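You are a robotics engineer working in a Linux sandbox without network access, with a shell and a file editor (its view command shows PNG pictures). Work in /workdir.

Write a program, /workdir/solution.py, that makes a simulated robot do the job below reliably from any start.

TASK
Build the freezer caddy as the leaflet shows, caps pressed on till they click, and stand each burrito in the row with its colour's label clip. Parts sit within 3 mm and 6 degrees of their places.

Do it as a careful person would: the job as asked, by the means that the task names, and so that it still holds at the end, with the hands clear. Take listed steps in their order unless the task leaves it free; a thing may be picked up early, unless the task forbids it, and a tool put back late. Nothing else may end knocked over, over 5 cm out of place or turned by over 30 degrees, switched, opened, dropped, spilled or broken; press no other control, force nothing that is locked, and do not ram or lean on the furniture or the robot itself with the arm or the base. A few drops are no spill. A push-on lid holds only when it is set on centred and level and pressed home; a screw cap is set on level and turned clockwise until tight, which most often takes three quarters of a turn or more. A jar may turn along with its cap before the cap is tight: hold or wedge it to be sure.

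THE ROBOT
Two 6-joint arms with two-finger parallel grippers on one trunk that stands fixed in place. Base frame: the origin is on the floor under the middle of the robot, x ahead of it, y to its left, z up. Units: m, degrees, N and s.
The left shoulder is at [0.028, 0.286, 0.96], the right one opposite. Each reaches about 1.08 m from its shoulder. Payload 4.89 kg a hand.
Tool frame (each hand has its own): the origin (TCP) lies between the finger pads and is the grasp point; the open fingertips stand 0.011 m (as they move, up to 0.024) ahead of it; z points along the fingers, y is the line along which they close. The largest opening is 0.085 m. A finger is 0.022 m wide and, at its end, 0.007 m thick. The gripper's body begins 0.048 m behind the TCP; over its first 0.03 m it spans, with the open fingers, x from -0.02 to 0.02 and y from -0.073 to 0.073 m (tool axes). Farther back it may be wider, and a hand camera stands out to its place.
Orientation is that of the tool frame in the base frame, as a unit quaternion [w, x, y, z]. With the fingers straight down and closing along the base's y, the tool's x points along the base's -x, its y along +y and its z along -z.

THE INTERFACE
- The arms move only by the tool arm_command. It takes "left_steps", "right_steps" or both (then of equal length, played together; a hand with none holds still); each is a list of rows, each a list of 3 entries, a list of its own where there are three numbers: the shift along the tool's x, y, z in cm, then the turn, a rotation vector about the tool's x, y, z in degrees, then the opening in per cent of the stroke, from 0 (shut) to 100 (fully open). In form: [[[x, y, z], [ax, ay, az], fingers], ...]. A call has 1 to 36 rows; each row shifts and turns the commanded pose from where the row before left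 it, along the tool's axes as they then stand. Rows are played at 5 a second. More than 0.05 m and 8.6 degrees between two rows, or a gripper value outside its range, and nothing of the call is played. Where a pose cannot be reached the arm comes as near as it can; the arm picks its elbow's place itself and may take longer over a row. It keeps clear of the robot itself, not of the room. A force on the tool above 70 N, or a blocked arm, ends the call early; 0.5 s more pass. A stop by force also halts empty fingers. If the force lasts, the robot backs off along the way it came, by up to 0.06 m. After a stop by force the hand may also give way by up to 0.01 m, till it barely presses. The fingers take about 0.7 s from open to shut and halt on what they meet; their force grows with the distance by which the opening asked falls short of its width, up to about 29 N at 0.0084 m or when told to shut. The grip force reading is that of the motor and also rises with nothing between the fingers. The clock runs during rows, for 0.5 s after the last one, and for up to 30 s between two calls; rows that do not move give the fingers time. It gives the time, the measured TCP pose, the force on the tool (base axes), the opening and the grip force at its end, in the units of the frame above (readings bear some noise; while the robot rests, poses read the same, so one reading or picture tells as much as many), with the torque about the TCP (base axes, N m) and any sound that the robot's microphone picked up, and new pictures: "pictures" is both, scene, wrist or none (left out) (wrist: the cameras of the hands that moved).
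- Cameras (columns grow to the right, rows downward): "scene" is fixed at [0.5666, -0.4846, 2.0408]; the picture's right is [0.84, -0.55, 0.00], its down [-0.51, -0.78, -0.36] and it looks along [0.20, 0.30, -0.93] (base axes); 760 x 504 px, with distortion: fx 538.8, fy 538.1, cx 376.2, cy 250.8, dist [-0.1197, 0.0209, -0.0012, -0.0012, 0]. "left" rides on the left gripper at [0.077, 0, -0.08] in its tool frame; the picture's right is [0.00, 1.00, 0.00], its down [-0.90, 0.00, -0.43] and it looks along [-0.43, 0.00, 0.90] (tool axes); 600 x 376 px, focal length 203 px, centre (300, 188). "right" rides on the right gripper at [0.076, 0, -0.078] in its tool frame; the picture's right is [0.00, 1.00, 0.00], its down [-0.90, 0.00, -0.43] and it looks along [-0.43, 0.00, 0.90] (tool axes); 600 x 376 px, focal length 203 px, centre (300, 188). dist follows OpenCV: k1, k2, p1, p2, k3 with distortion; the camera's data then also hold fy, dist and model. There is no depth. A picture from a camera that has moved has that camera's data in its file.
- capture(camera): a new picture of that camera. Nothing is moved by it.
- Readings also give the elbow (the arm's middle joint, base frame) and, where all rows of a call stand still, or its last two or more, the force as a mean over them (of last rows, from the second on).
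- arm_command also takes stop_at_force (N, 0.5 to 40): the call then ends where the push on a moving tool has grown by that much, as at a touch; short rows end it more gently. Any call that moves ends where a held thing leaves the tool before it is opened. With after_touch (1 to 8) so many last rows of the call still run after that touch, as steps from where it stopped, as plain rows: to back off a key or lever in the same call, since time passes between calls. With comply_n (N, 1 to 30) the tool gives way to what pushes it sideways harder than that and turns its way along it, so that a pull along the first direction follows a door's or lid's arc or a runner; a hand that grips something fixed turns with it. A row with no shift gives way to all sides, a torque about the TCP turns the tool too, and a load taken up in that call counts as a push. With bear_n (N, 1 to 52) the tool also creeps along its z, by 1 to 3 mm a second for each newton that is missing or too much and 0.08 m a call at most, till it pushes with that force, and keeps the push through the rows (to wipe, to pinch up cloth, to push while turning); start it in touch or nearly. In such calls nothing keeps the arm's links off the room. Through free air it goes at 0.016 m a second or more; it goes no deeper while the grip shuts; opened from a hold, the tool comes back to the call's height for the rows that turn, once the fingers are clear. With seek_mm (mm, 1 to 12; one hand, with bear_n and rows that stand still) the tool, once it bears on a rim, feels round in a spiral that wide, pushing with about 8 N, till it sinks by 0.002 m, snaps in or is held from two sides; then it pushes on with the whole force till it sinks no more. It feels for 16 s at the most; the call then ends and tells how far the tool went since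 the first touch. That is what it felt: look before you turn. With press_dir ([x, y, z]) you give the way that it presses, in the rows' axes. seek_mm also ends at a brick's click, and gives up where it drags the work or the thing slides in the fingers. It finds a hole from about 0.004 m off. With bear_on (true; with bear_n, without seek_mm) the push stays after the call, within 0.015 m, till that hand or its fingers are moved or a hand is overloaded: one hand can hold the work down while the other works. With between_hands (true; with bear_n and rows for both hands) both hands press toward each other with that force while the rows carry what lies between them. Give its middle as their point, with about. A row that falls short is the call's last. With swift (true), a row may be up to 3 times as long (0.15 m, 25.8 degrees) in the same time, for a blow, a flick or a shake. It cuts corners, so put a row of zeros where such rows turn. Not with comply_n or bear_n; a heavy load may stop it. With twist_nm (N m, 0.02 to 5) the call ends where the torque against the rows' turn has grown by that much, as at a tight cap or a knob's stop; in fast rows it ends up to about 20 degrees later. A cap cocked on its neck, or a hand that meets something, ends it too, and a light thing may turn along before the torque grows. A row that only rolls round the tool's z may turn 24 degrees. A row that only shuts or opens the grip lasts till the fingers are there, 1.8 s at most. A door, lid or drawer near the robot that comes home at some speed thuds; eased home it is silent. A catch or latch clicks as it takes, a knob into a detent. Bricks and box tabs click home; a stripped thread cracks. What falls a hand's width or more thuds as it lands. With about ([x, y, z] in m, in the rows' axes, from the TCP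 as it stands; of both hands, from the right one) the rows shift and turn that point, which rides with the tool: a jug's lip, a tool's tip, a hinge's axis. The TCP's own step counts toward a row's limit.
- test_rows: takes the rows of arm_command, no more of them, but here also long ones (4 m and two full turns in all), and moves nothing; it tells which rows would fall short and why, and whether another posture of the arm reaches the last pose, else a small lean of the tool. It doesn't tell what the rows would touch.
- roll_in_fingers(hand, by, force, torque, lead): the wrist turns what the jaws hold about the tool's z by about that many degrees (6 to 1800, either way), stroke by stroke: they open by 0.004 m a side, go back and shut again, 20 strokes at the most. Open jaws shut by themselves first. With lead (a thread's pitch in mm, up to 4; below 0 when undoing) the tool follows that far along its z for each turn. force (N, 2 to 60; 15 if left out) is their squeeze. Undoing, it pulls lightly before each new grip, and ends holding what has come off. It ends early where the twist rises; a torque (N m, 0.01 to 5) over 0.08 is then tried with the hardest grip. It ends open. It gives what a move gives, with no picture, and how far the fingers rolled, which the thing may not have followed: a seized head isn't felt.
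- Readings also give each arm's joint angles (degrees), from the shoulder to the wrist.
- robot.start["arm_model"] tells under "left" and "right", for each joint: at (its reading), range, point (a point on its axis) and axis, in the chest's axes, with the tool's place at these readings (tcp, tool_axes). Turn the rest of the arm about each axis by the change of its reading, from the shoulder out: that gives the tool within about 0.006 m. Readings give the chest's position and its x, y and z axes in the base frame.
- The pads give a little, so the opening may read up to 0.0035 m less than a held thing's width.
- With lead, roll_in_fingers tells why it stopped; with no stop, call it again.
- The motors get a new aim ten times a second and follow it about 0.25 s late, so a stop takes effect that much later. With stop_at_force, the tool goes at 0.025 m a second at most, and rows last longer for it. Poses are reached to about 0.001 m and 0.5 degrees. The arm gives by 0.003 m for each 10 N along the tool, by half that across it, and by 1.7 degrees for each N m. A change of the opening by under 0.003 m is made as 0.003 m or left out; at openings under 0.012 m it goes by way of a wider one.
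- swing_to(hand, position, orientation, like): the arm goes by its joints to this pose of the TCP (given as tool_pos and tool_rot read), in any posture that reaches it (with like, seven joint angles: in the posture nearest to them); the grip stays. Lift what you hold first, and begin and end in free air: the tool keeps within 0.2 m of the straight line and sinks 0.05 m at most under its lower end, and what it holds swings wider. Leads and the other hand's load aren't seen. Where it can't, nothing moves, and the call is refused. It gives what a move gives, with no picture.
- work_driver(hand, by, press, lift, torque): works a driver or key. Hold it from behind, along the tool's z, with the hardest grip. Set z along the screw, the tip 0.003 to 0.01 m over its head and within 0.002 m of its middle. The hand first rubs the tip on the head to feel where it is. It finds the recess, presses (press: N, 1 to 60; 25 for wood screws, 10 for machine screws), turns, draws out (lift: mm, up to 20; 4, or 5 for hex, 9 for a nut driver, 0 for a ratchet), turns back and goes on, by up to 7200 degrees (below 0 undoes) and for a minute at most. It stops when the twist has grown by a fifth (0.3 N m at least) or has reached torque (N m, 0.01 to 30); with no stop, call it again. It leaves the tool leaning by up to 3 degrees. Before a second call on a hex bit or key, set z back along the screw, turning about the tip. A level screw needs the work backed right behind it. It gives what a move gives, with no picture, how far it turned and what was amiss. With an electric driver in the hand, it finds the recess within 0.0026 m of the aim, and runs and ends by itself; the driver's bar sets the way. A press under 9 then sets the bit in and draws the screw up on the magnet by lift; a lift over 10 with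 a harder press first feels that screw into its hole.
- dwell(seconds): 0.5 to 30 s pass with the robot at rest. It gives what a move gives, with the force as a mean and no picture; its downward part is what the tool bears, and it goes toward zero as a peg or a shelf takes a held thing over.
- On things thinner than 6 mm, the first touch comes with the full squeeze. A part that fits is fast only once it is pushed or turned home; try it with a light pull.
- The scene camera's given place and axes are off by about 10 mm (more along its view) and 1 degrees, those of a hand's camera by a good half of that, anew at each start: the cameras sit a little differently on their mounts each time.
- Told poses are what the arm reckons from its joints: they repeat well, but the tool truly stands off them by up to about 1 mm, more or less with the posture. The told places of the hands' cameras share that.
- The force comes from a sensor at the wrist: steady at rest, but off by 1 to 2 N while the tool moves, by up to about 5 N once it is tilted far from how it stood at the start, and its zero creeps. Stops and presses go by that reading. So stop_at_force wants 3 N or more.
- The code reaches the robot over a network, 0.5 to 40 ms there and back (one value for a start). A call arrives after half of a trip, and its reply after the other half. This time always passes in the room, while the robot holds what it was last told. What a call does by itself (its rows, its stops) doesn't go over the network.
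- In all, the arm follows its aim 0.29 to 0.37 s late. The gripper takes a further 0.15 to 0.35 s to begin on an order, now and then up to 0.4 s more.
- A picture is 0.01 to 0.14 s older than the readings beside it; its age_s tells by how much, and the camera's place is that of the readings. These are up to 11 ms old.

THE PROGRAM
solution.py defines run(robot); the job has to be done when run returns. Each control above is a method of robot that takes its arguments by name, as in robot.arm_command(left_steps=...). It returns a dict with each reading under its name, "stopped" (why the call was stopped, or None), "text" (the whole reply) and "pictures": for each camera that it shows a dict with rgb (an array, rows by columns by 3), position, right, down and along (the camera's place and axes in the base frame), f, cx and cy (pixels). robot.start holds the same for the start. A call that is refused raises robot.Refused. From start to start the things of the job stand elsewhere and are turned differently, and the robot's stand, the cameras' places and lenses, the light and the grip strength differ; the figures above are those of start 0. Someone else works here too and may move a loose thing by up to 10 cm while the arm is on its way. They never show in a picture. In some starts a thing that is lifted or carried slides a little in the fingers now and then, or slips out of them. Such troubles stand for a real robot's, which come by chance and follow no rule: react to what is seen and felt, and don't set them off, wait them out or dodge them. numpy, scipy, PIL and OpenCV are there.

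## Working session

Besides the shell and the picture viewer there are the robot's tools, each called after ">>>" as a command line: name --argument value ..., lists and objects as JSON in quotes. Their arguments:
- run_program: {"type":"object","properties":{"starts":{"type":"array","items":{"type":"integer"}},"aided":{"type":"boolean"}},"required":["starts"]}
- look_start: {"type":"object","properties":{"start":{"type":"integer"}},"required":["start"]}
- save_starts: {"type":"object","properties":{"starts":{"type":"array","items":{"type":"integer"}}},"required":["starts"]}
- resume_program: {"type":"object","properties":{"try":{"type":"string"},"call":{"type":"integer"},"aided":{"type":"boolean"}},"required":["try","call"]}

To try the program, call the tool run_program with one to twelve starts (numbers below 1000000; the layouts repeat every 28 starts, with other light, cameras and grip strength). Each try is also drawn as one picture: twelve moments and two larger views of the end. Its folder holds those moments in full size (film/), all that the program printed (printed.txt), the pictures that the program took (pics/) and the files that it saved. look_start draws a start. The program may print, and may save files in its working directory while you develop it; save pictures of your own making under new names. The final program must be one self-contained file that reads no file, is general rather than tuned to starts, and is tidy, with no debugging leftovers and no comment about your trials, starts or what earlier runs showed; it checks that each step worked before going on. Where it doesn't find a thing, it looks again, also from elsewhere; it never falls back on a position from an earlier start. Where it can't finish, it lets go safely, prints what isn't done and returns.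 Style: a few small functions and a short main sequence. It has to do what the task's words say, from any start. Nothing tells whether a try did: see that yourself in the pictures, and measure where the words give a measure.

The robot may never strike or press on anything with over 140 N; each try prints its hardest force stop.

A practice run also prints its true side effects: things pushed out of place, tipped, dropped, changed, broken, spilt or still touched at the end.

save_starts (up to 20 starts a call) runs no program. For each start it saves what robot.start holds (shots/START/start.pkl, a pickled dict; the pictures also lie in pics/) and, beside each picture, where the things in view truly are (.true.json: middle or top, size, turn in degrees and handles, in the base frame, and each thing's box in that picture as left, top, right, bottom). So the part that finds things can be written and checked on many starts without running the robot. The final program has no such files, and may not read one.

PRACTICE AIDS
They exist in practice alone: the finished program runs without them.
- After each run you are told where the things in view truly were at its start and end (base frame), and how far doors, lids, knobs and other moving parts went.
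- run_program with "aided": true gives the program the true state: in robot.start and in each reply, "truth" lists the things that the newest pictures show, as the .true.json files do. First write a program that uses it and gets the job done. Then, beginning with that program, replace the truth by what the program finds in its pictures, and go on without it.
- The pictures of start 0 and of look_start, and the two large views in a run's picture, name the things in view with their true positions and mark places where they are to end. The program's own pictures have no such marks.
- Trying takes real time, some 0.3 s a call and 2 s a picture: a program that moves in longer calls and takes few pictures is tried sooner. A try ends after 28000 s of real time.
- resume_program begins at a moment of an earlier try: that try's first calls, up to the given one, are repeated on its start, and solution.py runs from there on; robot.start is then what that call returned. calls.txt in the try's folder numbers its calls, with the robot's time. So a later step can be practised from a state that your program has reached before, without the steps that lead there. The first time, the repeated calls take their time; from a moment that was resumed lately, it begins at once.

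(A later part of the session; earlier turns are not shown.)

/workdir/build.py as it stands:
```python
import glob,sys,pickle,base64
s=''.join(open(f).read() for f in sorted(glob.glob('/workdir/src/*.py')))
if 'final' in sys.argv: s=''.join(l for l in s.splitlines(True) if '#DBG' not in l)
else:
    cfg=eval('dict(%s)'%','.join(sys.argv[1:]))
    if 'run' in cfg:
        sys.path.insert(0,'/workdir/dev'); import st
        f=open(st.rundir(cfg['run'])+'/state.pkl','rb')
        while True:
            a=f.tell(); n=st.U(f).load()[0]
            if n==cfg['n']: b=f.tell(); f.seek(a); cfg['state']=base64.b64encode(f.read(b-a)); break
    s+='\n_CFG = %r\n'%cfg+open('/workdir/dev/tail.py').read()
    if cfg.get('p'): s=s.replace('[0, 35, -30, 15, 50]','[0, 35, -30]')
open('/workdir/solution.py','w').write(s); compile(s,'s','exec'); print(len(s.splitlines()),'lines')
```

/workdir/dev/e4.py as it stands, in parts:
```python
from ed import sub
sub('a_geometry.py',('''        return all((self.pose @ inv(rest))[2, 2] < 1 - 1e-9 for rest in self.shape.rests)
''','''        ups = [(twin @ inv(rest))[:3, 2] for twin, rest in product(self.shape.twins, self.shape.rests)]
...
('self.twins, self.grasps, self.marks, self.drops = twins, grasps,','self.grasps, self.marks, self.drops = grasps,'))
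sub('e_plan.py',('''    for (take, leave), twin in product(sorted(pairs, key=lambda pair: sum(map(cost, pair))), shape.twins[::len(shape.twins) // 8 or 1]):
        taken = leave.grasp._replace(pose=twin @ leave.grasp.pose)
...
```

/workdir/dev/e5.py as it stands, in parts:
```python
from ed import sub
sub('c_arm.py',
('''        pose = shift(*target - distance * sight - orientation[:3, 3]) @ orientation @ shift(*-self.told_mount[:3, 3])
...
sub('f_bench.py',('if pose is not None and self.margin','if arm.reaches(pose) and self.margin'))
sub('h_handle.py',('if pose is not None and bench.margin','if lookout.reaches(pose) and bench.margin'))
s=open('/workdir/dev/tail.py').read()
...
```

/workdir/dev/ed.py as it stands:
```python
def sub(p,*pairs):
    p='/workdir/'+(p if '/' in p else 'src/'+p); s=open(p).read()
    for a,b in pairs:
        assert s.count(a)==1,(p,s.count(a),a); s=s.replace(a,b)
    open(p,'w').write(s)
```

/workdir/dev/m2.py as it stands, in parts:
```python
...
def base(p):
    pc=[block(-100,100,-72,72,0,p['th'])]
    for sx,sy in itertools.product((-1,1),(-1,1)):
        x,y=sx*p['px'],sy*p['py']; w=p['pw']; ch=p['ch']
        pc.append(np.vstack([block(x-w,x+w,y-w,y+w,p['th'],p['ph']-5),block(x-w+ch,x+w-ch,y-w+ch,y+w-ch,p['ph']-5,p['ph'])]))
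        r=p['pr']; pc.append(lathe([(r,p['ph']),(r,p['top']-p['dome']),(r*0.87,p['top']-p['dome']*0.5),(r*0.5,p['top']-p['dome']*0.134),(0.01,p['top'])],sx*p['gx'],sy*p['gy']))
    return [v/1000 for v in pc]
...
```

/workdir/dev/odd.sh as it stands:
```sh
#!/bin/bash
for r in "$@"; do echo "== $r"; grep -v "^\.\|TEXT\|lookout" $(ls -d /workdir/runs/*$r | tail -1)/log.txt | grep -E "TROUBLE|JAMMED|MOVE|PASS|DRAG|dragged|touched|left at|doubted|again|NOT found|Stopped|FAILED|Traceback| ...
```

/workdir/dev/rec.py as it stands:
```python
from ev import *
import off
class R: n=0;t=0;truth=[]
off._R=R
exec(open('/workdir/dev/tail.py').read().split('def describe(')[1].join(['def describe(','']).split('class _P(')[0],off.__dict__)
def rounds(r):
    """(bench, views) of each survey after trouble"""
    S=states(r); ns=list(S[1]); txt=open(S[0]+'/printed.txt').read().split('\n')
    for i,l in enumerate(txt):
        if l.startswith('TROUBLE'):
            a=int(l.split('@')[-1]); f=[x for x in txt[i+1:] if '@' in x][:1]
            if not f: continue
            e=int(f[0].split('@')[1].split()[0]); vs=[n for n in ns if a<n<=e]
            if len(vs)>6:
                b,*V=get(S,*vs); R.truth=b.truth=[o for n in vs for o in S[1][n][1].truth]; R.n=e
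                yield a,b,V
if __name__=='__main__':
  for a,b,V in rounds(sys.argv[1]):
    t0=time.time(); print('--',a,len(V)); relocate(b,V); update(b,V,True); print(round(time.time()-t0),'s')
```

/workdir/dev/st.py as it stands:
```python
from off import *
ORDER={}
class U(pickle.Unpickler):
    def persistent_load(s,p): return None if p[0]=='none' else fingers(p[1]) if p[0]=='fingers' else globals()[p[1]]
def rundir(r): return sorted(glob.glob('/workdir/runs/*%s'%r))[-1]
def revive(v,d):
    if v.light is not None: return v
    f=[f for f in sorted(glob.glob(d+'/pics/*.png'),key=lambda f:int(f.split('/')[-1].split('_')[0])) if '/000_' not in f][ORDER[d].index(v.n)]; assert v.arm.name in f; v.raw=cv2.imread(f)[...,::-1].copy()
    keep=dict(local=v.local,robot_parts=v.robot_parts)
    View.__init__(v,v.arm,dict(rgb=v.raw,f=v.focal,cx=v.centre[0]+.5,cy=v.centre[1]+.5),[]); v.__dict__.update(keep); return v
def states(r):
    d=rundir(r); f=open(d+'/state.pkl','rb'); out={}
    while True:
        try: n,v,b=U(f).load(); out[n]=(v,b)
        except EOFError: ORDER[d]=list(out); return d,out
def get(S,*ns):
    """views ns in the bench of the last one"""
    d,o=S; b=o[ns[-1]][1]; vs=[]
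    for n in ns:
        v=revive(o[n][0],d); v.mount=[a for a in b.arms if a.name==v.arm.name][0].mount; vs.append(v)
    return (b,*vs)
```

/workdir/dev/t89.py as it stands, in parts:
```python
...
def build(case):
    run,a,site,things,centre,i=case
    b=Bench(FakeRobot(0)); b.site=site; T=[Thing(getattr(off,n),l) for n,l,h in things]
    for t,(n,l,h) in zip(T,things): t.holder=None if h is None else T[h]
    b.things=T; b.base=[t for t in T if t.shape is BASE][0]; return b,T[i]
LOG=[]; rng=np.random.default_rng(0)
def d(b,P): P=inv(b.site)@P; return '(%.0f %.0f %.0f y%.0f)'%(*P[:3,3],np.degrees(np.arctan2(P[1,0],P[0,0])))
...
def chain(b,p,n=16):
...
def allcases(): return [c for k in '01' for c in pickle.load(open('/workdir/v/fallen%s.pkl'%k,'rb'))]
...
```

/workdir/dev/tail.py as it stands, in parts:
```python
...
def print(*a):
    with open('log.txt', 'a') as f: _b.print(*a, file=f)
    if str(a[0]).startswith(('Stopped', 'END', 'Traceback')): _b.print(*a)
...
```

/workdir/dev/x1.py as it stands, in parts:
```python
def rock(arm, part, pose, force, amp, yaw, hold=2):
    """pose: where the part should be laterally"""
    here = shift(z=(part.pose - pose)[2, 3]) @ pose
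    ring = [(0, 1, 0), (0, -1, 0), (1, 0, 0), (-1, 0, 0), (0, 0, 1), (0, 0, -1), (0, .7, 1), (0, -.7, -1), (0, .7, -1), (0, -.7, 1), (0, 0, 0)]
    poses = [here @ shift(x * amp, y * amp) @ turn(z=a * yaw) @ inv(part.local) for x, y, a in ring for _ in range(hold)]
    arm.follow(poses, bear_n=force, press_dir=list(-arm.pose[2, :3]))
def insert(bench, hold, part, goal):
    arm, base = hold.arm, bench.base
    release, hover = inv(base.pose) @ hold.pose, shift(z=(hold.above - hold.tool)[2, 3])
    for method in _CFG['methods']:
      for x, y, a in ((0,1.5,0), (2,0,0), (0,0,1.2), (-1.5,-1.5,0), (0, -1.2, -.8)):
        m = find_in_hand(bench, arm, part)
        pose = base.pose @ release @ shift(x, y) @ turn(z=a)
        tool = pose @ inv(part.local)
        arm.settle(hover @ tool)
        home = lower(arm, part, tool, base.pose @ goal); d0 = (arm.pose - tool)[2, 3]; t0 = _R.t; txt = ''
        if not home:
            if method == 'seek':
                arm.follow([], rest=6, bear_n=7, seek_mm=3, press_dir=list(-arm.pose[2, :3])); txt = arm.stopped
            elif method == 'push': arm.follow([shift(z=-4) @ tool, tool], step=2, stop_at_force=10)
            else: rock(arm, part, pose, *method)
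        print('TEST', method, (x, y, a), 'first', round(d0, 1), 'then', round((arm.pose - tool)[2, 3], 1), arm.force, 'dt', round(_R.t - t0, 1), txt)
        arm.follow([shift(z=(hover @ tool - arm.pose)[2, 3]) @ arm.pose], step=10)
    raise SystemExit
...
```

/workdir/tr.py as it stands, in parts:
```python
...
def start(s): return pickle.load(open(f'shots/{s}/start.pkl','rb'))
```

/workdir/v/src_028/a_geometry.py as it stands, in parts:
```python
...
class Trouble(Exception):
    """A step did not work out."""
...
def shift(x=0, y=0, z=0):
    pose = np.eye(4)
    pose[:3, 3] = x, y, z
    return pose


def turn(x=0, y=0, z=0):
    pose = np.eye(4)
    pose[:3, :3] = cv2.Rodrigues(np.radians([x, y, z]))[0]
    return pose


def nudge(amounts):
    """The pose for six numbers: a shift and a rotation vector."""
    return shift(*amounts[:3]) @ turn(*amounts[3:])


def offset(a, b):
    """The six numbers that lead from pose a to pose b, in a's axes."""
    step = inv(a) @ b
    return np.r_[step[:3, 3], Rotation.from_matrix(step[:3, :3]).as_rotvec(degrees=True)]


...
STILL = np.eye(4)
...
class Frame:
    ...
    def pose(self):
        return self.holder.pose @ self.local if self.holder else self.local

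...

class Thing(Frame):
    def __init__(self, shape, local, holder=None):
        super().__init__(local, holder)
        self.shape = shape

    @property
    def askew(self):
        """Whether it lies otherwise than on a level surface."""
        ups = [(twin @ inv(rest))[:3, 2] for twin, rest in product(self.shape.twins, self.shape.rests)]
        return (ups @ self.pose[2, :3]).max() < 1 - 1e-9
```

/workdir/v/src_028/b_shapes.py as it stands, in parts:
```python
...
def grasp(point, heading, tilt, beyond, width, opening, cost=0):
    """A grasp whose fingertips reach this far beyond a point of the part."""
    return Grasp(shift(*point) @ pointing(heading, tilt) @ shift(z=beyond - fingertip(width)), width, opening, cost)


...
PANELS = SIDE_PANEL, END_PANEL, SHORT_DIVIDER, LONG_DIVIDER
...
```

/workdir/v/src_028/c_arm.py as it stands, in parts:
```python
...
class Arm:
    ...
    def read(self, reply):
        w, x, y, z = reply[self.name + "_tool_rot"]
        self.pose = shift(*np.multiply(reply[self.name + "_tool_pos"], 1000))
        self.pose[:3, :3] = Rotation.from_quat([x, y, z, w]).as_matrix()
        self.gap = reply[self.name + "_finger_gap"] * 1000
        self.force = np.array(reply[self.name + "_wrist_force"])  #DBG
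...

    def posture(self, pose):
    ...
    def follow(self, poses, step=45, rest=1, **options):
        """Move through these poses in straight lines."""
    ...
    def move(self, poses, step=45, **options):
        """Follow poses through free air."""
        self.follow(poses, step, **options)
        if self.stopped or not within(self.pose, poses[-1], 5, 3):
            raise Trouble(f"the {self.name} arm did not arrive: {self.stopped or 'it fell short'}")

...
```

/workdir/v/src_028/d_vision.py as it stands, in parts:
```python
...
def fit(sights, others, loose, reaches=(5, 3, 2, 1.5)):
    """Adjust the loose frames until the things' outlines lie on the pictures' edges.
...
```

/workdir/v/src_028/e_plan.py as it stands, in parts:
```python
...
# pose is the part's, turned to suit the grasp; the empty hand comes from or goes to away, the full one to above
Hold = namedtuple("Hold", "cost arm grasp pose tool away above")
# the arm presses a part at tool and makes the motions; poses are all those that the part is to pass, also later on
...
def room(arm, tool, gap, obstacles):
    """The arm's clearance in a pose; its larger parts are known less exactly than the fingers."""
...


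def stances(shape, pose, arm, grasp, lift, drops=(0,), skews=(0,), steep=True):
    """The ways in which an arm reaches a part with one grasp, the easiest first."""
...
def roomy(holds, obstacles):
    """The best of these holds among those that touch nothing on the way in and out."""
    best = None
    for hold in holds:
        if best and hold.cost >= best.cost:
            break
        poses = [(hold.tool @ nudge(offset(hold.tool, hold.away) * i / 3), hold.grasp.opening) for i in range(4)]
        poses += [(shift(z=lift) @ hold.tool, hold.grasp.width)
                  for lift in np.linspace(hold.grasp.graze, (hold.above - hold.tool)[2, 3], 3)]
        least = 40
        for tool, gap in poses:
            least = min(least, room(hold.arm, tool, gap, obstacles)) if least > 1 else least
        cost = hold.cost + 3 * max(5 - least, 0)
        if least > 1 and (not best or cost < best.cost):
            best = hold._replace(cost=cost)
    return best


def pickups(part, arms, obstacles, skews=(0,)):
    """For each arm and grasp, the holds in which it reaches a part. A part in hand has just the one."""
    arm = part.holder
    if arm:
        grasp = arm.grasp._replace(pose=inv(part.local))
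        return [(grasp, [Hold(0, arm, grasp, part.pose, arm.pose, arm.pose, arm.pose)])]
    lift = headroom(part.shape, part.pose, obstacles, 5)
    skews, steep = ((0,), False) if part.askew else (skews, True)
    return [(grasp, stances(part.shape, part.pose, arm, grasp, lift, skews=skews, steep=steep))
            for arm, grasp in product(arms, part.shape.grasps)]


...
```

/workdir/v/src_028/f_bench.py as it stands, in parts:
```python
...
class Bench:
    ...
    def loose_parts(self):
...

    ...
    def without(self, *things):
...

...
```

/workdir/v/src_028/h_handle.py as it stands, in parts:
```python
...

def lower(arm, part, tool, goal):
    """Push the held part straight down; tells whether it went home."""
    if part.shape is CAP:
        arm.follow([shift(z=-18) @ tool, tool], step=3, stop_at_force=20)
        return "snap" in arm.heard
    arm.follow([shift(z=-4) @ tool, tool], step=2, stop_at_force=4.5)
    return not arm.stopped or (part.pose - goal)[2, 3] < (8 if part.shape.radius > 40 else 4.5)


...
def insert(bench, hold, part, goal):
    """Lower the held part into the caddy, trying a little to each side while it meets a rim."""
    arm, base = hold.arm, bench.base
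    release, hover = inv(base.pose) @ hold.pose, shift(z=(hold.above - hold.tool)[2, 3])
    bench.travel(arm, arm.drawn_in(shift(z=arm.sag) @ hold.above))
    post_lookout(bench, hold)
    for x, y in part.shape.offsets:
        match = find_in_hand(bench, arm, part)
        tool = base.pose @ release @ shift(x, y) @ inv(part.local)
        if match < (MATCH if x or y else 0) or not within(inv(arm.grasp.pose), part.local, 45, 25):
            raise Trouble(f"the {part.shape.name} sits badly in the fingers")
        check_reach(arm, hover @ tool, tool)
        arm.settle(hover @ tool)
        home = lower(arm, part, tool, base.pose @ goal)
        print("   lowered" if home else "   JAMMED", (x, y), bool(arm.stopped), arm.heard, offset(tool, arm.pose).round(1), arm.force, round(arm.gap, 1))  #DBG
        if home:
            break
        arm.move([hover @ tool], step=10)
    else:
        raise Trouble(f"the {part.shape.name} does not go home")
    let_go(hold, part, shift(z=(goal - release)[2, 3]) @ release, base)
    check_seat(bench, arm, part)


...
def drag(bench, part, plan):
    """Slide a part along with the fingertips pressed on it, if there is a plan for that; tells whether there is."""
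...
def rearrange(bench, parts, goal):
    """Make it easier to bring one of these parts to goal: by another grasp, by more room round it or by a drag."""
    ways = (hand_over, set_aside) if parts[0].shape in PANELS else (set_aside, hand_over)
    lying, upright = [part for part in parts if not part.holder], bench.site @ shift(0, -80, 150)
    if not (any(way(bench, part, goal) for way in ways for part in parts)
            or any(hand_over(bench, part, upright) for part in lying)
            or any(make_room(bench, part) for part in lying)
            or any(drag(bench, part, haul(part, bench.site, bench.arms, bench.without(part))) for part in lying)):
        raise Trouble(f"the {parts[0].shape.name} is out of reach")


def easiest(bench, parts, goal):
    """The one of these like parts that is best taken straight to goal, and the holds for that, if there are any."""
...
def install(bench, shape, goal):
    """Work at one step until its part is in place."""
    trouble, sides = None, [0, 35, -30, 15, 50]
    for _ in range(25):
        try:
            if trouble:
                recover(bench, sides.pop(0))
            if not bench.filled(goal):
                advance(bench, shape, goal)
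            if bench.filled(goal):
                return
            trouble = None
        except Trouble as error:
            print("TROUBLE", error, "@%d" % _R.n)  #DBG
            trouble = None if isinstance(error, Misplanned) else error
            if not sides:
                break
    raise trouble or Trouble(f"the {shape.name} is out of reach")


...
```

```bash
cd /workdir && grep -E "^(short|long|end)|inspect|lowered" runs/028_start113/log.txt | sed -n 5,30p | cut -c1-150; python - <<'E'
s=open('/workdir/dev/x1.py').read()
s=s.replace("((0,1.5,0), (2,0,0), (0,0,1.2), (-1.5,-1.5,0), (0, -1.2, -.8))","((0,2,0), (2.5,0,0), (0,0,2), (-2,-2,0), (0, 4.5, 0), (5,0,0))")
s=s.replace("            else: rock(arm, part, pose, *method)\n","""            else:
                rock(arm, part, pose, *method); txt = 'rocked to %.1f' % (arm.pose - tool)[2, 3]
                arm.follow([shift(z=-4) @ tool, tool], step=2, stop_at_force=8)
""")
open('/workdir/dev/x1.py','w').write(s)
E
```

```text
   lowered (0, 0.0) True  [-0.3  0.7 -0.1  0.   0.3 -0.1] [0.3 0.3 1. ] 4.2
   inspect @83 0.74 0.99 [ 0.   0.8 -0.2  0.   0.  -0.5] [ 0.  -0.4 -0.1  0.2 -0.1  0.3] 
end panel @84 t255 (-225 -134 38 up+z yaw 0)  [R c7 t0 r0 e52 s73 o21 g(-12 26)] [R c3 t0 r0 e43 s4 o21 g(-12 26)]
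   inspect @97 0.86 0.85 [ 0.  -0.1  0.4  0.   0.   0.6] [-0.5 -0.1  0.4  0.   0.1 -0. ] 
   lowered (0, 0.0) True  [-0.1 -0.4 -1.2 -0.2 -0.  -0.1] [-0.2  0.3  0.7] 4.2
   inspect @105 0.78 0.99 [-0.2 -0.2  0.2  0.   0.   0.1] [-0.  -0.3  0.1  0.1  0.1 -0.4] 
end panel @106 t317 (-225 -84 38 up+z yaw 0)  [L c3 t0 r0 e84 s-62 o21 g(-0 26)] [L c2 t0 r0 e48 s35 o21 g(-0 26)]
   inspect @117 0.7 0.99 [ 0.9  0.1 -0.1  0.   0.  -0.1] [ 0.9  0.1  0.  -0.  -0.1  0. ] 
   lowered (0, 0.0) True  [-0.4  0.2 -0.4 -0.2 -0.3  0. ] [ 0.  -0.2  1.1] 4.2
   inspect @126 0.67 0.99 [-0.2 -0.   0.2  0.   0.  -0.2] [-0.  -0.  -0.3 -0.   0.1  0.4] 
short divider @127 t370 (224 -80 38 up+z yaw 1)  [R c8 t15 r0 e63 s-78 o21 g(-3 26)] [R c4 t15 r0 e57 s-3 o21 g(-3 26)]
   inspect @138 0.81 0.9 [-0.2  0.4 -0.1  0.   0.   0.3] [-0.1 -0.1 -0.6  0.   0.6 -0.1] 
   lowered (0, 0.0) False  [-1.   0.3 -0.4 -0.1  0.1 -0.3] [-0.5  0.2  1.3] 4.2
   inspect @145 0.77 0.89 [-0.2 -0.4  0.3  0.   0.   0.1] [-0.2  0.3  0.  -0.1  0.3  0.3] 
short divider @146 t424 (224 -30 38 up+z yaw 1)  [R c7 t0 r0 e46 s-76 o21 g(-12 26)] [R c4 t0 r0 e41 s1 o21 g(-12 26)]
   inspect @156 0.78 0.81 [-0.4  0.2  0.   0.   0.  -0.1] [ 2.3 -0.1 -0.2  0.   0.  -0. ] 
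   lowered (0, 0.0) True  [-0.2 -0.7  0.2 -0.1 -0.   0.2] [0.3 0.4 1.2] 4.2
   inspect @163 0.74 0.79 [ 0.2 -0.3 -0.   0.   0.  -0.1] [-0.6 -0.2  0.  -0.4 -0.   0.2] 
long divider @164 t470 (223 20 38 up+z yaw 1)  [R c14 t15 r0 e28 s-80 o21 g(-3 26)] [R c13 t15 r0 e39 s93 o21 g(-3 26)]
   inspect @177 0.76 0.89 [-0.5 -0.3 -0.1  0.   0.   0.1] [-5.9  0.1  0.4 -0.   0.2  0.2] 
   lowered (0, 0.0) True  [-0.   0.5 -0.4  0.   0.2 -0.1] [0.3 0.1 1.4] 4.2
   inspect @185 0.73 0.87 [ 0.4  0.1 -0.   0.   0.  -0.1] [ 0.7  0.5  0.  -0.5 -0.  -0.1] 
   inspect @201 0.7 1.0 [-0.2 -0.  -0.5  0.   0.  -0.3] [ 0.7  0.1  0.  -0.   0.   0. ] 
   lowered (0.0, 0.0) True snap [ 0.6 -0.1  5.3  0.2 -0.2 -0.1] [0.7 0.4 1.9] 23.9
   inspect @209 0.65 1.0 [ 0.2 -0.2  0.3  0.   0.   0.1] [ 0.4 -0.1  0.3  0.2 -0.2 -0. ] 
   inspect @222 0.78 0.65 [0.1 0.7 0.  0.  0.  0.2] [ 1.  -0.   0.1 -0.  -0.   0. ] 
```

```bash
cd /workdir && python build.py "run='028_start113'" n=157 "methods=[(5,1.3,.9,3),'push']" && cat dev/x1.py >> solution.py
```

```text
1714 lines
```

>>> resume_program --try "028_start113" --call 157

```text
start 113: the program ran to its end; ended at 639 s after 95 calls; force stops 0; side effects: caddy cross1 is still touched; picture: runs/030_start113/film.png
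truly, at the start (base frame, m): caddy base middle [0.81, -0.026, 0.951], turned -72.0 degrees; side panel middle [0.723, 0.182, 0.948], turned -72.0 degrees; end panel middle [0.627, 0.152, 0.948], turned -72.0 degrees; short divider middle [0.813, -0.261, 0.948], turned -72.0 degrees; side panel middle [0.77, 0.198, 0.948], turned -72.0 degrees; end panel middle [0.675, 0.167, 0.948], turned -72.0 degrees; short divider middle [0.86, -0.246, 0.948], turned -72.0 degrees; long divider middle [0.908, -0.231, 0.948], turned -72.0 degrees; label clip middle [0.709, -0.204, 0.927], turned 148.0 degrees; frozen burrito middle [0.576, 0.314, 0.931], turned 18.0 degrees; frozen burrito middle [0.646, 0.336, 0.931], turned 19.0 degrees; frozen burrito middle [0.823, 0.411, 0.931], turned 13.0 degrees; label clip middle [1.03, -0.355, 0.927], turned -157.0 degrees; frozen burrito middle [0.815, -0.439, 0.931], turned 13.0 degrees; frozen burrito middle [0.887, -0.416, 0.931], turned -161.0 degrees; frozen burrito middle [0.96, -0.393, 0.931], turned -158.0 degrees
truly, at the end (base frame, m): caddy base middle [0.778, -0.046, 0.951], turned -80.0 degrees; side panel middle [0.833, -0.036, 0.952], turned -80.0 degrees; end panel middle [0.792, -0.128, 0.952], turned -170.0 degrees; short divider middle [0.774, -0.018, 0.952], turned 10.0 degrees; side panel middle [0.722, -0.056, 0.952], turned -80.0 degrees; end panel middle [0.764, 0.037, 0.952], turned 9.0 degrees; short divider middle [0.778, -0.072, 0.985], turned 14.0 degrees; long divider middle [0.908, -0.231, 0.948], turned -72.0 degrees; label clip middle [0.709, -0.204, 0.927], turned 148.0 degrees; frozen burrito middle [0.576, 0.314, 0.931], turned 18.0 degrees; frozen burrito middle [0.646, 0.336, 0.931],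 turned 19.0 degrees; frozen burrito middle [0.823, 0.411, 0.931], turned 13.0 degrees; label clip middle [1.03, -0.355, 0.927], turned -157.0 degrees; frozen burrito middle [0.815, -0.439, 0.931], turned 13.0 degrees; frozen burrito middle [0.887, -0.416, 0.931], turned -161.0 degrees; frozen burrito middle [0.96, -0.393, 0.931], turned -158.0 degrees
```

```bash
cd /workdir && cat $(ls -d runs/* | tail -1)/log.txt | cut -c1-230; python build.py "run='028_start113'" n=178 "methods=[(5,1.3,.9,3),'push']" && cat dev/x1.py >> solution.py
```

```text
short divider @157 t453 (27 -11 142 up+z yaw 90)  [R c0 t0 r0 e18 s1 o21 g(-12 26)] [R c4 t0 r0 e41 s1 o21 g(-12 26)]
   inspect @158 0.78 0.8 [-0.2 -0.2 -0.3  0.   0.  -0.1] [ 2.3 -0.1 -0.1  0.   0.  -0. ] 
TEST (5, 1.3, 0.9, 3) (0, 2, 0) first 36.7 then 0.4 [ 2.  -4.6  2.1] dt 10.0 rocked to 4.8
   inspect @165 0.73 0.87 [-1.5 -1.3  0.4  0.   0.  -0.2] [-0.2 -0.1 -0.4  0.   0.1 -0. ] 
TEST (5, 1.3, 0.9, 3) (2.5, 0, 0) first -0.5 then -0.5 [-0.2  0.5  1.3] dt 0.0 
   inspect @173 0.7 0.87 [ 0.  -0.   0.1  0.   0.   0. ] [ 0.1 -0.1  0.1  0.   0.1 -0. ] 
TEST (5, 1.3, 0.9, 3) (0, 0, 2) first 36.8 then -0.2 [0.3 0.6 1.2] dt 10.4 rocked to 8.9
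   inspect @182 0.77 0.9 [ 0.1 -1.4 -0.1  0.   0.   0.3] [-0.1 -0.1 -0.3  0.   0.  -0.1] 
TEST (5, 1.3, 0.9, 3) (-2, -2, 0) first 39.8 then 36.7 [-0.3  1.  -0.1] dt 9.1 rocked to 39.7
   (reconsidered) False 0.74 0.6
   inspect @189 0.74 0.89 [ 0.3  0.3 -0.   0.   0.   0.1] [-0.2 -0.1 -0.3  0.   4.1 -0.1] 
TEST (5, 1.3, 0.9, 3) (0, 4.5, 0) first 24.3 then 18.9 [-0.5  0.6  1.6] dt 9.0 rocked to 18.9
   inspect @196 0.8 0.96 [ 0.8 -1.1 -0.1  0.   0.  -0.5] [ 0.2 -0.1 -0.1 -0.   0.2 -0.1] 
TEST (5, 1.3, 0.9, 3) (5, 0, 0) first 38.5 then 16.2 [-1.6 -0.6  2.5] dt 11.0 rocked to 37.6
   (reconsidered) False 0.79 0.43
   inspect @205 0.79 0.67 [-0.1 -0.2 -0.   0.   0.   0. ] [ -1.6   0.    1.    0.1 -14.7  -0. ] 
   TEXT ['right hand out of reach, approached as far as the arm can: row 2 (row 2: joint 3 at its end (1 is at the shoulder); short by 0.003 m and 5.0 degrees)'] 207
   TEXT ['right hand out of reach, approached as far as the arm can: row 1 (row 1: joint 3 at its end (1 is at the shoulder); short by 0.003 m and 5.0 degrees)'] 208
   TEXT ['right hand out of reach, approached as far as the arm can: row 1 (row 1: joint 3 at its end (1 is at the shoulder); short by 0.004 m and 5.0 degrees)'] 209
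TEST push (0, 2, 0) first 27.7 then 15.6 [-0.9 -0.4  1.9] dt 2.8 
   TEXT ['right hand out of reach, approached as far as the arm can: row 2 (row 2: joint 3 at its end (1 is at the shoulder); short by 0.009 m and 0.0 degrees)'] 212
   (reconsidered) False 0.7 0.5
   inspect @213 0.7 0.81 [-0.4 -0.   0.2  0.   0.  -0.1] [  0.8   0.2   6.    0.1 -19.8  -0. ] 
   TEXT ['right hand out of reach, approached as far as the arm can: row 1 (row 1: joint 3 at its end (1 is at the shoulder); short by 0.016 m and 7.0 degrees)'] 215
   TEXT ['right hand out of reach, approached as far as the arm can: row 1 (row 1: joint 3 at its end (1 is at the shoulder); short by 0.016 m and 7.0 degrees)'] 216
   TEXT ['right hand out of reach, approached as far as the arm can: row 1 (row 1: joint 3 at its end (1 is at the shoulder); short by 0.015 m and 7.0 degrees)'] 217
   TEXT ['right hand out of reach, approached as far as the arm can: row 2 (row 2: joint 3 at its end (1 is at the shoulder); short by 0.003 m and 1.0 degrees)'] 219
TEST push (2.5, 0, 0) first 28.4 then 27.8 [2.7 0.8 1.1] dt 1.1 
   TEXT ['right hand out of reach, approached as far as the arm can: row 2 (row 2: joint 3 at its end (1 is at the shoulder); short by 0.01 m and 0.0 degrees)'] 220
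   inspect @221 0.75 0.85 [ 0.4 -1.  -0.2  0.   0.  -0.4] [ 0.1 -0.   0.1  0.  -0.   0.1] 
   TEXT ['right hand out of reach, approached as far as the arm can: row 1 (row 1: joint 3 at its end (1 is at the shoulder); short by 0.014 m and 6.0 degrees)'] 223
   TEXT ['right hand out of reach, approached as far as the arm can: row 1 (row 1: joint 3 at its end (1 is at the shoulder); short by 0.014 m and 6.0 degrees)'] 224
   TEXT ['right hand out of reach, approached as far as the arm can: row 1 (row 1: joint 3 at its end (1 is at the shoulder); short by 0.014 m and 6.0 degrees)'] 225
   TEXT ['right hand out of reach, approached as far as the arm can: row 4 (row 4: joint 3 at its end (1 is at the shoulder); short by 0.003 m and 1.0 degrees)'] 227
TEST push (0, 0, 2) first 36.7 then 33.9 [6.  2.2 3.3] dt 1.5 
   TEXT ['right hand out of reach, approached as far as the arm can: row 2 (row 2: joint 3 at its end (1 is at the shoulder); short by 0.009 m and 0.0 degrees)'] 228
   inspect @229 0.71 0.85 [ 1.3 -3.6  0.1  0.   0.  -1.1] [ 0.   0.  -0.4  0.  -0.   0. ] 
   TEXT ['right hand out of reach, approached as far as the arm can: row 1 (row 1: joint 3 at its end (1 is at the shoulder); short by 0.013 m and 6.0 degrees)'] 231
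   TEXT ['right hand out of reach, approached as far as the arm can: row 1 (row 1: joint 3 at its end (1 is at the shoulder); short by 0.013 m and 6.0 degrees)'] 232
   TEXT ['right hand out of reach, approached as far as the arm can: row 1 (row 1: joint 3 at its end (1 is at the shoulder); short by 0.013 m and 6.0 degrees)'] 233
TEST push (-2, -2, 0) first 39.6 then 36.2 [-0.3  0.5 -0.4] dt 1.9 
   TEXT ['right hand out of reach, approached as far as the arm can: row 2 (row 2: joint 3 at its end (1 is at the shoulder); short by 0.011 m and 0.0 degrees)'] 236
   inspect @237 0.75 0.89 [ 2.2 -6.3 -0.2  0.   0.  -1.7] [ 0.   0.   0.   0.  -0.1  0. ] 
   TEXT ['right hand out of reach, approached as far as the arm can: row 1 (row 1: joint 3 at its end (1 is at the shoulder); short by 0.012 m and 6.0 degrees)'] 239
   TEXT ['right hand out of reach, approached as far as the arm can: row 1 (row 1: joint 3 at its end (1 is at the shoulder); short by 0.012 m and 6.0 degrees)'] 240
   TEXT ['right hand out of reach, approached as far as the arm can: row 1 (row 1: joint 3 at its end (1 is at the shoulder); short by 0.012 m and 6.0 degrees)'] 241
TEST push (0, 4.5, 0) first 45.3 then 24.3 [-0.7  0.8 -0.3] dt 4.6 
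   TEXT ['right hand out of reach, approached as far as the arm can: row 2 (row 2: joint 3 at its end (1 is at the shoulder); short by 0.009 m and 0.0 degrees)'] 244
   (reconsidered) True 0.21 0.75
   inspect @245 0.72 0.85 [  4.9 -12.7  -0.6   0.    0.   -3.7] [-0.   0.  -0.2  0.1 -0.2  0. ] 
   TEXT ['right hand out of reach, approached as far as the arm can: row 1 (row 1: joint 3 at its end (1 is at the shoulder); short by 0.015 m and 5.0 degrees)'] 247
   TEXT ['right hand out of reach, approached as far as the arm can: row 1 (row 1: joint 3 at its end (1 is at the shoulder); short by 0.015 m and 5.0 degrees)'] 248
   TEXT ['right hand out of reach, approached as far as the arm can: row 1 (row 1: joint 3 at its end (1 is at the shoulder); short by 0.015 m and 5.0 degrees)'] 249
TEST push (5, 0, 0) first 34.8 then 23.4 [ 2.5  1.1 -1.5] dt 2.9 
   TEXT ['right hand out of reach, approached as far as the arm can: row 2 (row 2: joint 3 at its end (1 is at the shoulder); short by 0.009 m and 0.0 degrees)'] 252
1714 lines
```

>>> resume_program --try "028_start113" --call 178

```text
start 113: the program ran to its end; ended at 735 s after 90 calls; force stops 0; side effects: caddy spine is still touched; picture: runs/031_start113/film.png
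truly, at the start (base frame, m): caddy base middle [0.81, -0.026, 0.951], turned -72.0 degrees; side panel middle [0.723, 0.182, 0.948], turned -72.0 degrees; end panel middle [0.627, 0.152, 0.948], turned -72.0 degrees; short divider middle [0.813, -0.261, 0.948], turned -72.0 degrees; side panel middle [0.77, 0.198, 0.948], turned -72.0 degrees; end panel middle [0.675, 0.167, 0.948], turned -72.0 degrees; short divider middle [0.86, -0.246, 0.948], turned -72.0 degrees; long divider middle [0.908, -0.231, 0.948], turned -72.0 degrees; label clip middle [0.709, -0.204, 0.927], turned 148.0 degrees; frozen burrito middle [0.576, 0.314, 0.931], turned 18.0 degrees; frozen burrito middle [0.646, 0.336, 0.931], turned 19.0 degrees; frozen burrito middle [0.823, 0.411, 0.931], turned 13.0 degrees; label clip middle [1.03, -0.355, 0.927], turned -157.0 degrees; frozen burrito middle [0.815, -0.439, 0.931], turned 13.0 degrees; frozen burrito middle [0.887, -0.416, 0.931], turned -161.0 degrees; frozen burrito middle [0.96, -0.393, 0.931], turned -158.0 degrees
truly, at the end (base frame, m): caddy base middle [0.81, -0.027, 0.951], turned -72.0 degrees; side panel middle [0.864, -0.01, 0.952], turned -72.0 degrees; end panel middle [0.836, -0.108, 0.952], turned -162.0 degrees; short divider middle [0.801, -0.001, 0.952], turned 18.0 degrees; side panel middle [0.756, -0.044, 0.952], turned -72.0 degrees; end panel middle [0.785, 0.053, 0.952], turned 18.0 degrees; short divider middle [0.818, -0.054, 0.952], turned 18.0 degrees; long divider middle [0.808, -0.02, 1.031], turned 107.0 degrees; label clip middle [0.709, -0.204, 0.927], turned 148.0 degrees; frozen burrito middle [0.576, 0.314, 0.931], turned 18.0 degrees; frozen burrito middle [0.646, 0.336, 0.931], turned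 19.0 degrees; frozen burrito middle [0.823, 0.411, 0.931], turned 13.0 degrees; label clip middle [1.03, -0.355, 0.927], turned -157.0 degrees; frozen burrito middle [0.815, -0.439, 0.931], turned 13.0 degrees; frozen burrito middle [0.887, -0.416, 0.931], turned -161.0 degrees; frozen burrito middle [0.96, -0.393, 0.931], turned -158.0 degrees
```

```bash
cd /workdir && cat $(ls -d runs/* | tail -1)/log.txt | cut -c1-230
```

```text
long divider @178 t505 (-1 -12 147 up+z yaw -180)  [R c0 t15 r-0 e15 s94 o21 g(-3 26)] [R c13 t15 r0 e39 s93 o21 g(-3 26)]
   (reconsidered) False 0.74 0.71
   inspect @179 0.73 0.87 [-0.3 -0.3 -0.3  0.   0.   0. ] [-6.   0.1  0.6 -0.1  0.2  0.2] 
TEST (5, 1.3, 0.9, 3) (0, 2, 0) first 20.9 then 0.8 [-0.3  0.5  1.4] dt 8.9 rocked to 0.8
   inspect @188 0.72 0.97 [-0.2 -1.7  0.5  0.   0.  -0. ] [-0.1  0.1  0.3 -0.  -0.1  0.1] 
TEST (5, 1.3, 0.9, 3) (2.5, 0, 0) first 39.9 then 33.5 [-0.8  0.8  1.1] dt 9.2 rocked to 35.6
   (reconsidered) False 0.74 0.64
   inspect @195 0.76 0.81 [-0.1  0.2 -0.2  0.   0.  -0.2] [ 0.9 -0.1 -0.7 -0.  -4.9 -0.1] 
TEST (5, 1.3, 0.9, 3) (0, 0, 2) first 19.1 then 0.0 [-0.7 -0.6  4. ] dt 9.4 rocked to 0.0
   inspect @202 0.73 0.96 [-0.  -0.2  0.3  0.   0.   0.6] [-0.4  0.1  0.5 -0.   0.   0.1] 
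TEST (5, 1.3, 0.9, 3) (-2, -2, 0) first 37.0 then 0.2 [-1.3  0.7  1. ] dt 10.6 rocked to 16.1
   inspect @211 0.76 0.95 [ 0.8  1.6 -0.3  0.   0.  -0.1] [ 0.3  0.   0.1 -0.  -0.   0.1] 
TEST (5, 1.3, 0.9, 3) (0, 4.5, 0) first 30.3 then 28.8 [-0.2  0.8  1.1] dt 8.9 rocked to 29.8
   (reconsidered) False 0.74 0.89
   inspect @220 0.75 0.96 [ 0.2 -0.4  0.1  0.   0.   0. ] [-0.5  0.1  0.5 -0.   1.7  0. ] 
TEST (5, 1.3, 0.9, 3) (5, 0, 0) first 39.5 then 33.9 [-0.8  0.8  1.2] dt 9.3 rocked to 37.5
   (reconsidered) False 0.75 0.61
   inspect @227 0.74 0.88 [-0.1  0.   0.2  0.   0.   0. ] [ 0.7 -0.2 -0.7 -0.  -4.9 -0.1] 
TEST push (0, 2, 0) first 11.8 then 0.3 [ 2.9  1.4 -0.4] dt 3.1 
   inspect @234 0.71 0.89 [-0.  -1.2  0.3  0.   0.  -0.1] [-1.1  0.   0.6 -0.   0.1  0.1] 
TEST push (2.5, 0, 0) first 38.6 then 33.0 [-0.9  0.   0.8] dt 2.3 
   (reconsidered) False 0.77 0.66
   inspect @240 0.77 0.86 [ 0.1 -0.  -0.1  0.   0.   0. ] [ 1.5 -0.1 -0.4 -0.  -4.5 -0.1] 
TEST push (0, 0, 2) first -0.2 then -0.2 [-0.6  0.1  1.7] dt 0.0 
   inspect @247 0.76 0.8 [-0.2  0.3 -0.6  0.   0.   0.2] [-0.1 -0.  -0.1 -0.  -0.   0. ] 
TEST push (-2, -2, 0) first 37.1 then 0.2 [-2.4  3.6  2.7] dt 5.8 
   inspect @255 0.73 0.9 [ 1.   0.6 -0.1  0.   0.   0. ] [-0.9  0.  -0.2 -0.  -0.1  0.1] 
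TEST push (0, 4.5, 0) first 29.8 then 29.8 [-0.2  0.6  1.3] dt 1.5 
   inspect @261 0.73 0.9 [-0.6 -0.2  0.4  0.   0.   0. ] [-0.   0.   0.4 -0.   0.1  0.1] 
TEST push (5, 0, 0) first 39.7 then 33.7 [-0.1  0.4  1.5] dt 2.2 
```

```bash
cd /workdir && python - <<'E'
import sys; sys.path.insert(0,'dev')
from ed import sub
sub('h_handle.py',
('''def lower(arm, part, tool, goal):
    """Push the held part straight down; tells whether it went home."""
''','''def rock(arm, part):
    """Press a panel down lightly while swaying it a little each way, for it to find its grooves."""
    ways = (0, 1.3, 0), (1.3, 0, 0), (0, 0, 0.9), (0, 0.9, 0.9), (0, 0.9, -0.9)
    sways = [shift(side * x, side * y) @ turn(z=side * angle) for (x, y, angle), side in product(ways, (1, -1))]
    arm.follow([part.pose @ sway @ inv(part.local) for sway in [*sways, STILL] for _ in range(3)],
               bear_n=5, press_dir=list(-arm.pose[2, :3]))


def lower(arm, part, tool, goal):
    """Push the held part straight down; tells whether it went home."""
'''),
('''        home = lower(arm, part, tool, base.pose @ goal)
''','''        home = lower(arm, part, tool, base.pose @ goal)
        if not home and part.shape in PANELS:
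            print("   ROCK at", offset(tool, arm.pose).round(1))  #DBG
            rock(arm, part)
            home = lower(arm, part, tool, base.pose @ goal)
'''))
sub('c_arm.py',
('''            raise Trouble(f"the {self.name} arm did not arrive''','''            print("   SHORT", offset(poses[-1], self.pose).round(1), self.posture(poses[-1]).round(), self.posture(self.pose).round(), self.force)  #DBG
            raise Trouble(f"the {self.name} arm did not arrive'''))
sub('dev/odd.sh',('TROUBLE|JAMMED','TROUBLE|ROCK|SHORT|JAMMED'))
E
cat > solution.py <<'E'
def run(robot):
    print(robot.start['text'])
E
sed -n 512,530p runs/028_start112/calls.txt
```

```text
512 1402.9 s capture
513 1438.1 s arm_command
514 1444.4 s arm_command
515 1445.7 s arm_command
516 1445.7 s capture
517 1451.0 s arm_command
518 1451.0 s capture
519 1452.1 s arm_command
520 1453.2 s arm_command
521 1454.2 s arm_command
522 1456.3 s arm_command
523 1458.0 s arm_command
524 1461.0 s arm_command
525 1462.7 s arm_command
526 1464.0 s arm_command
527 1471.2 s arm_command
528 1479.1 s arm_command
529 1483.9 s arm_command
530 1483.9 s capture
```

>>> resume_program --try "028_start112" --call 524

```text
start 112: the program ran to its end; ended at 1461 s after 0 calls; force stops 0; side effects: caddy green2 is still touched; picture: runs/032_start112/film.png
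truly, at the start (base frame, m): caddy base middle [0.81, -0.026, 0.951], turned -72.0 degrees; side panel middle [0.723, 0.182, 0.948], turned -72.0 degrees; end panel middle [0.627, 0.152, 0.948], turned -72.0 degrees; short divider middle [0.82, -0.267, 0.948], turned -66.0 degrees; side panel middle [0.77, 0.198, 0.948], turned -72.0 degrees; end panel middle [0.675, 0.167, 0.948], turned -72.0 degrees; short divider middle [0.865, -0.246, 0.948], turned -66.0 degrees; long divider middle [0.911, -0.225, 0.948], turned -66.0 degrees; label clip middle [0.723, -0.158, 0.927], turned 28.0 degrees; frozen burrito middle [0.58, 0.289, 0.931], turned 14.0 degrees; frozen burrito middle [0.646, 0.336, 0.931], turned 19.0 degrees; frozen burrito middle [0.74, 0.394, 0.931], turned 41.0 degrees; label clip middle [0.723, -0.326, 0.927], turned -66.0 degrees; frozen burrito middle [0.82, -0.444, 0.931], turned 19.0 degrees; frozen burrito middle [0.887, -0.416, 0.931], turned -161.0 degrees; frozen burrito middle [1.077, -0.383, 0.931], turned 177.0 degrees
truly, at the end (base frame, m): caddy base middle [0.813, -0.026, 0.951], turned -73.0 degrees; side panel middle [0.867, -0.009, 0.952], turned -73.0 degrees; end panel middle [0.837, -0.106, 0.952], turned -163.0 degrees; short divider middle [0.804, 0.001, 0.952], turned 17.0 degrees; side panel middle [0.759, -0.042, 0.952], turned -73.0 degrees; end panel middle [0.788, 0.055, 0.952], turned 17.0 degrees; short divider middle [0.821, -0.053, 0.952], turned 17.0 degrees; long divider middle [0.812, -0.026, 0.952], turned 107.0 degrees; label clip middle [0.759, -0.042, 0.983], turned 107.0 degrees; frozen burrito middle [0.788, -0.034, 0.977], turned -28.0 degrees; frozen burrito middle [0.769, 0.019, 0.977], turned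 -28.0 degrees; frozen burrito middle [0.803, -0.087, 0.977], turned 18.0 degrees; label clip middle [0.867, -0.008, 0.983], turned -73.0 degrees; frozen burrito middle [0.838, -0.015, 0.977], turned 62.0 degrees; frozen burrito middle [0.824, 0.038, 0.977], turned 33.0 degrees; frozen burrito middle [1.016, -0.375, 0.931], turned 96.0 degrees
time_s: 1461.0
left_tool_pos: [0.4478, 0.3793, 1.1998]
left_tool_rot: [0.0, -0.001, 1.0, -0.001]
left_wrist_force: [-0.5, 0.8, 0.9]
left_wrist_torque: [-0.1, -0.08, 0.01]
left_finger_gap: 0.052
left_finger_force: 0.1
left_joint angles: [-14.1, -16.1, 0.0, 95.3, 79.2, 89.9, -14.0]
left_elbow: [-0.053, 0.3841, 1.3681]
right_tool_pos: [0.9751, -0.4098, 0.9758]
right_tool_rot: [0.357, -0.37, 0.844, 0.151]
right_wrist_force: [-4.1, 1.8, 19.1]
right_wrist_torque: [-0.27, 0.17, -0.15]
right_finger_gap: 0.0
right_finger_force: 16.4
right_joint angles: [-17.8, 51.1, 0.0, 57.2, 132.0, 49.8, -56.4]
right_elbow: [0.377, -0.515, 1.227]
right joints allow a turn about the tool's z of: [230.0, -110.0]
chest position: [-0.0005, 0.0001, 0.9601]
chest axes: [[1.0, 0.0, 0.0006], [0.0, 1.0, -0.0002], [-0.0006, 0.0002, 1.0]]
```

```bash
cd /workdir/v && export OMP_NUM_THREADS=1 && cat > ../dev/t94.py <<'E'
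from t89 import *
import st
C=allcases(); cases=[build(C[i]) for i in (14,16,67)]
S=st.states('027_start14'); n=min(k for k in S[1] if k>=494); 
for k in sorted(S[1]):
    if 470<k<560:
        b=S[1][k][1]; P=[p for p in b.loose_parts() if p.shape.name=='end panel' and p.askew]
        if P: print(k,d(b,P[0].pose))
def least(hold,obs):
    poses = [(hold.tool @ nudge(offset(hold.tool, hold.away) * i / 3), hold.grasp.opening) for i in range(4)]
    a=min(room(hold.arm,t,g,obs) for t,g in poses)
    l=min(room(hold.arm,shift(z=lift)@hold.tool,hold.grasp.width,obs) for lift in np.linspace(hold.grasp.graze,(hold.above-hold.tool)[2,3],3))
    return round(a,1),round(l,1)
for b,p in cases:
    fixed=b.without(*b.loose_parts()); T=pickups(p,b.arms,fixed)
    R=sorted(((least(h,fixed),h.arm.name[0],h.grasp.width,round(h.cost),h.grasp.pose[:3,3].round().tolist()) for _,H in T for h in H),key=lambda r:-min(r[0]))
    print(d(b,p.pose)); [print('   ',*r) for r in R[:6]]
E
python ../dev/t94.py 2>&1 | sed 's/np.float64//g'
```

```text
471 (-215 -72 35 y9)
473 (-215 -72 35 y9)
475 (-215 -72 35 y9)
477 (-215 -72 35 y9)
481 (-215 -72 35 y9)
483 (-215 -72 35 y9)
485 (-215 -72 35 y9)
488 (-215 -72 35 y9)
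490 (-215 -72 35 y9)
492 (-215 -72 35 y9)
494 (-215 -72 35 y9)
498 (-217 -54 30 y1)
500 (-217 -54 30 y1)
502 (-217 -54 30 y1)
506 (-217 -54 30 y1)
508 (-217 -54 30 y1)
513 (-218 -54 29 y-178)
515 (-218 -54 29 y-178)
517 (-218 -54 29 y-178)
520 (-218 -54 29 y-178)
522 (-218 -54 29 y-178)
524 (-218 -54 29 y-178)
526 (-218 -54 29 y-178)
530 (-218 -54 29 y-178)
532 (-218 -54 29 y-178)
534 (-218 -54 29 y-178)
537 (-218 -54 29 y-178)
539 (-218 -54 29 y-178)
541 (-218 -54 29 y-178)
543 (-218 -54 29 y-178)
548 (-217 -54 28 y-178)
550 (-217 -54 28 y-178)
552 (-217 -54 28 y-178)
554 (-217 -54 28 y-178)
556 (-217 -54 28 y-178)
558 (-217 -54 28 y-178)
(30 -4 49 y66)
    ((-1.6), (-2.7)) l 4 155 [-67.0, 0.0, -32.0]
    ((-1.6), (-2.7)) l 4 151 [67.0, 0.0, -32.0]
    ((-1.6), (-2.7)) r 4 153 [-67.0, 0.0, -32.0]
    ((-1.6), (-2.7)) r 4 153 [67.0, 0.0, -32.0]
    ((-4.2), (-4.1)) l 4 117 [-54.0, 0.0, -22.0]
    ((-4.2), (-4.1)) l 4 111 [54.0, 0.0, -22.0]
(123 6 51 y133)
    ((-0.7), (-1.1)) r 60 57 [50.0, 12.0, 0.0]
    ((-1.1), (0.4)) r 60 63 [50.0, 18.0, 0.0]
    ((-1.7), (-0.6)) l 60 76 [45.0, 18.0, 0.0]
    ((-1.7), (-0.6)) r 60 62 [45.0, 18.0, 0.0]
    ((-1.9), (1.3)) l 4 99 [54.0, 0.0, -22.0]
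    ((-2.0), (0.4)) r 60 69 [50.0, 18.0, 0.0]
(139 -40 10 y-77)
    ((-3.0), (-0.9)) l 60 49 [-10.0, 18.0, 0.0]
    ((-3.0), (-0.9)) r 60 47 [-10.0, 18.0, 0.0]
    ((-3.1), (0.6)) r 60 40 [-5.0, 18.0, 0.0]
    ((-3.4), (0.6)) r 60 34 [-5.0, 18.0, 0.0]
    ((-3.8), (-3.0)) r 60 36 [-20.0, 17.0, 0.0]
    ((-3.9), (-0.9)) l 60 55 [-10.0, 18.0, 0.0]
```

```bash
cd /workdir && export OMP_NUM_THREADS=1 && python - <<'E'
import sys; sys.path.insert(0,'dev')
from ed import sub
sub('a_geometry.py',('''class Thing(Frame):
''','''class Thing(Frame):
    brush = 0  # how far fingers that reach for it may push into its neighbours

'''))
sub('e_plan.py',
('''"cost arm grasp pose tool away above")''','''"cost arm grasp pose tool away above brush", defaults=[0])'''),
('''room(hold.arm, tool, gap, obstacles)) if least > 1''','''room(hold.arm, tool, gap, obstacles) + hold.brush) if least > 1'''),
('''    return [(grasp, stances(part.shape, part.pose, arm, grasp, lift, skews=skews, steep=steep))
            for arm, grasp in product(arms, part.shape.grasps)]
''','''    return [(grasp, [hold._replace(brush=part.brush)
                     for hold in stances(part.shape, part.pose, arm, grasp, lift, skews=skews, steep=steep)])
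            for arm, grasp in product(arms, part.shape.grasps)]
'''))
sub('h_handle.py',
('''    """Make it easier to bring one of these parts to goal: by another grasp, by more room round it or by a drag."""
''','''    """Make it easier to bring one of these parts to goal: by another grasp, by more room round it or by a drag.

    Failing that, the fingers are allowed a tighter fit."""
'''),
('''        raise Trouble(f"the {parts[0].shape.name} is out of reach")


def easiest''','''        if not lying or lying[0].brush > 4:
            raise Trouble(f"the {parts[0].shape.name} is out of reach")
        print("BRUSH", lying[0].brush + 2)  #DBG
        for part in lying:
            part.brush += 2


def easiest'''),
('''    trouble, sides = None, [0, 35, -30, 15, 50]
    for _ in range(25):''','''    trouble, sides = None, [0, 35, -30, 15, 50, -15, 0]
    for _ in range(40):'''))
sub('./build.py',("'[0, 35, -30, 15, 50]','[0, 35, -30]'","'[0, 35, -30, 15, 50, -15, 0]','[0, 35, -30, 15]'"))
sub('dev/odd.sh',('TROUBLE|ROCK','TROUBLE|BRUSH|ROCK'))
E
cd v; cat > ../dev/t95.py <<'E'
from t89 import *
import st
for run,n,name in eval(sys.argv[1]):
    S=st.states(run); b0=S[1][min(k for k in S[1] if k>=n)][1]
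    T=b0.things; nm={id(v):k for k,v in vars(st).items() if isinstance(v,st.Shape)}
    p=[t for t in T if t.shape.name==name and not t.holder and (t.askew or t.pose[2,2]<.5)][0]
    case=(run,n,b0.site,[(nm[id(t.shape)],t.local,None if t.holder is None else T.index(t.holder)) for t in T],0,T.index(p))
    b,p=build(case); t0=time.time(); print(run,n,d(b,p.pose),chain(b,p),round(time.time()-t0),*LOG,flush=True)
E
(python ../dev/t89.py "[14,16,67]" > o0.txt 2>&1 &); python ../dev/t95.py "[('027_start14',500,'end panel'),('027_start14',550,'end panel')]"; sleep 45; cat o0.txt
```

```text
027_start14 500 (-217 -54 30 y1) True 3 pass to r direct
027_start14 550 (-217 -54 28 y-178) True 3 pass to r direct
14 019_start11 655 short divider (30 -4 49 y66) tilt60 OK 10s pass to r direct
16 019_start18 407 short divider (123 6 51 y133) tilt32 OK 10s pass to l direct
67 027_start3 541 short divider (139 -40 10 y-77) tilt76 OK 16s pass to l direct
```

```bash
cd /workdir && cp -r src v/src_033 && python build.py early=1 p=1 last=6 seed=2
```

```text
1736 lines
```

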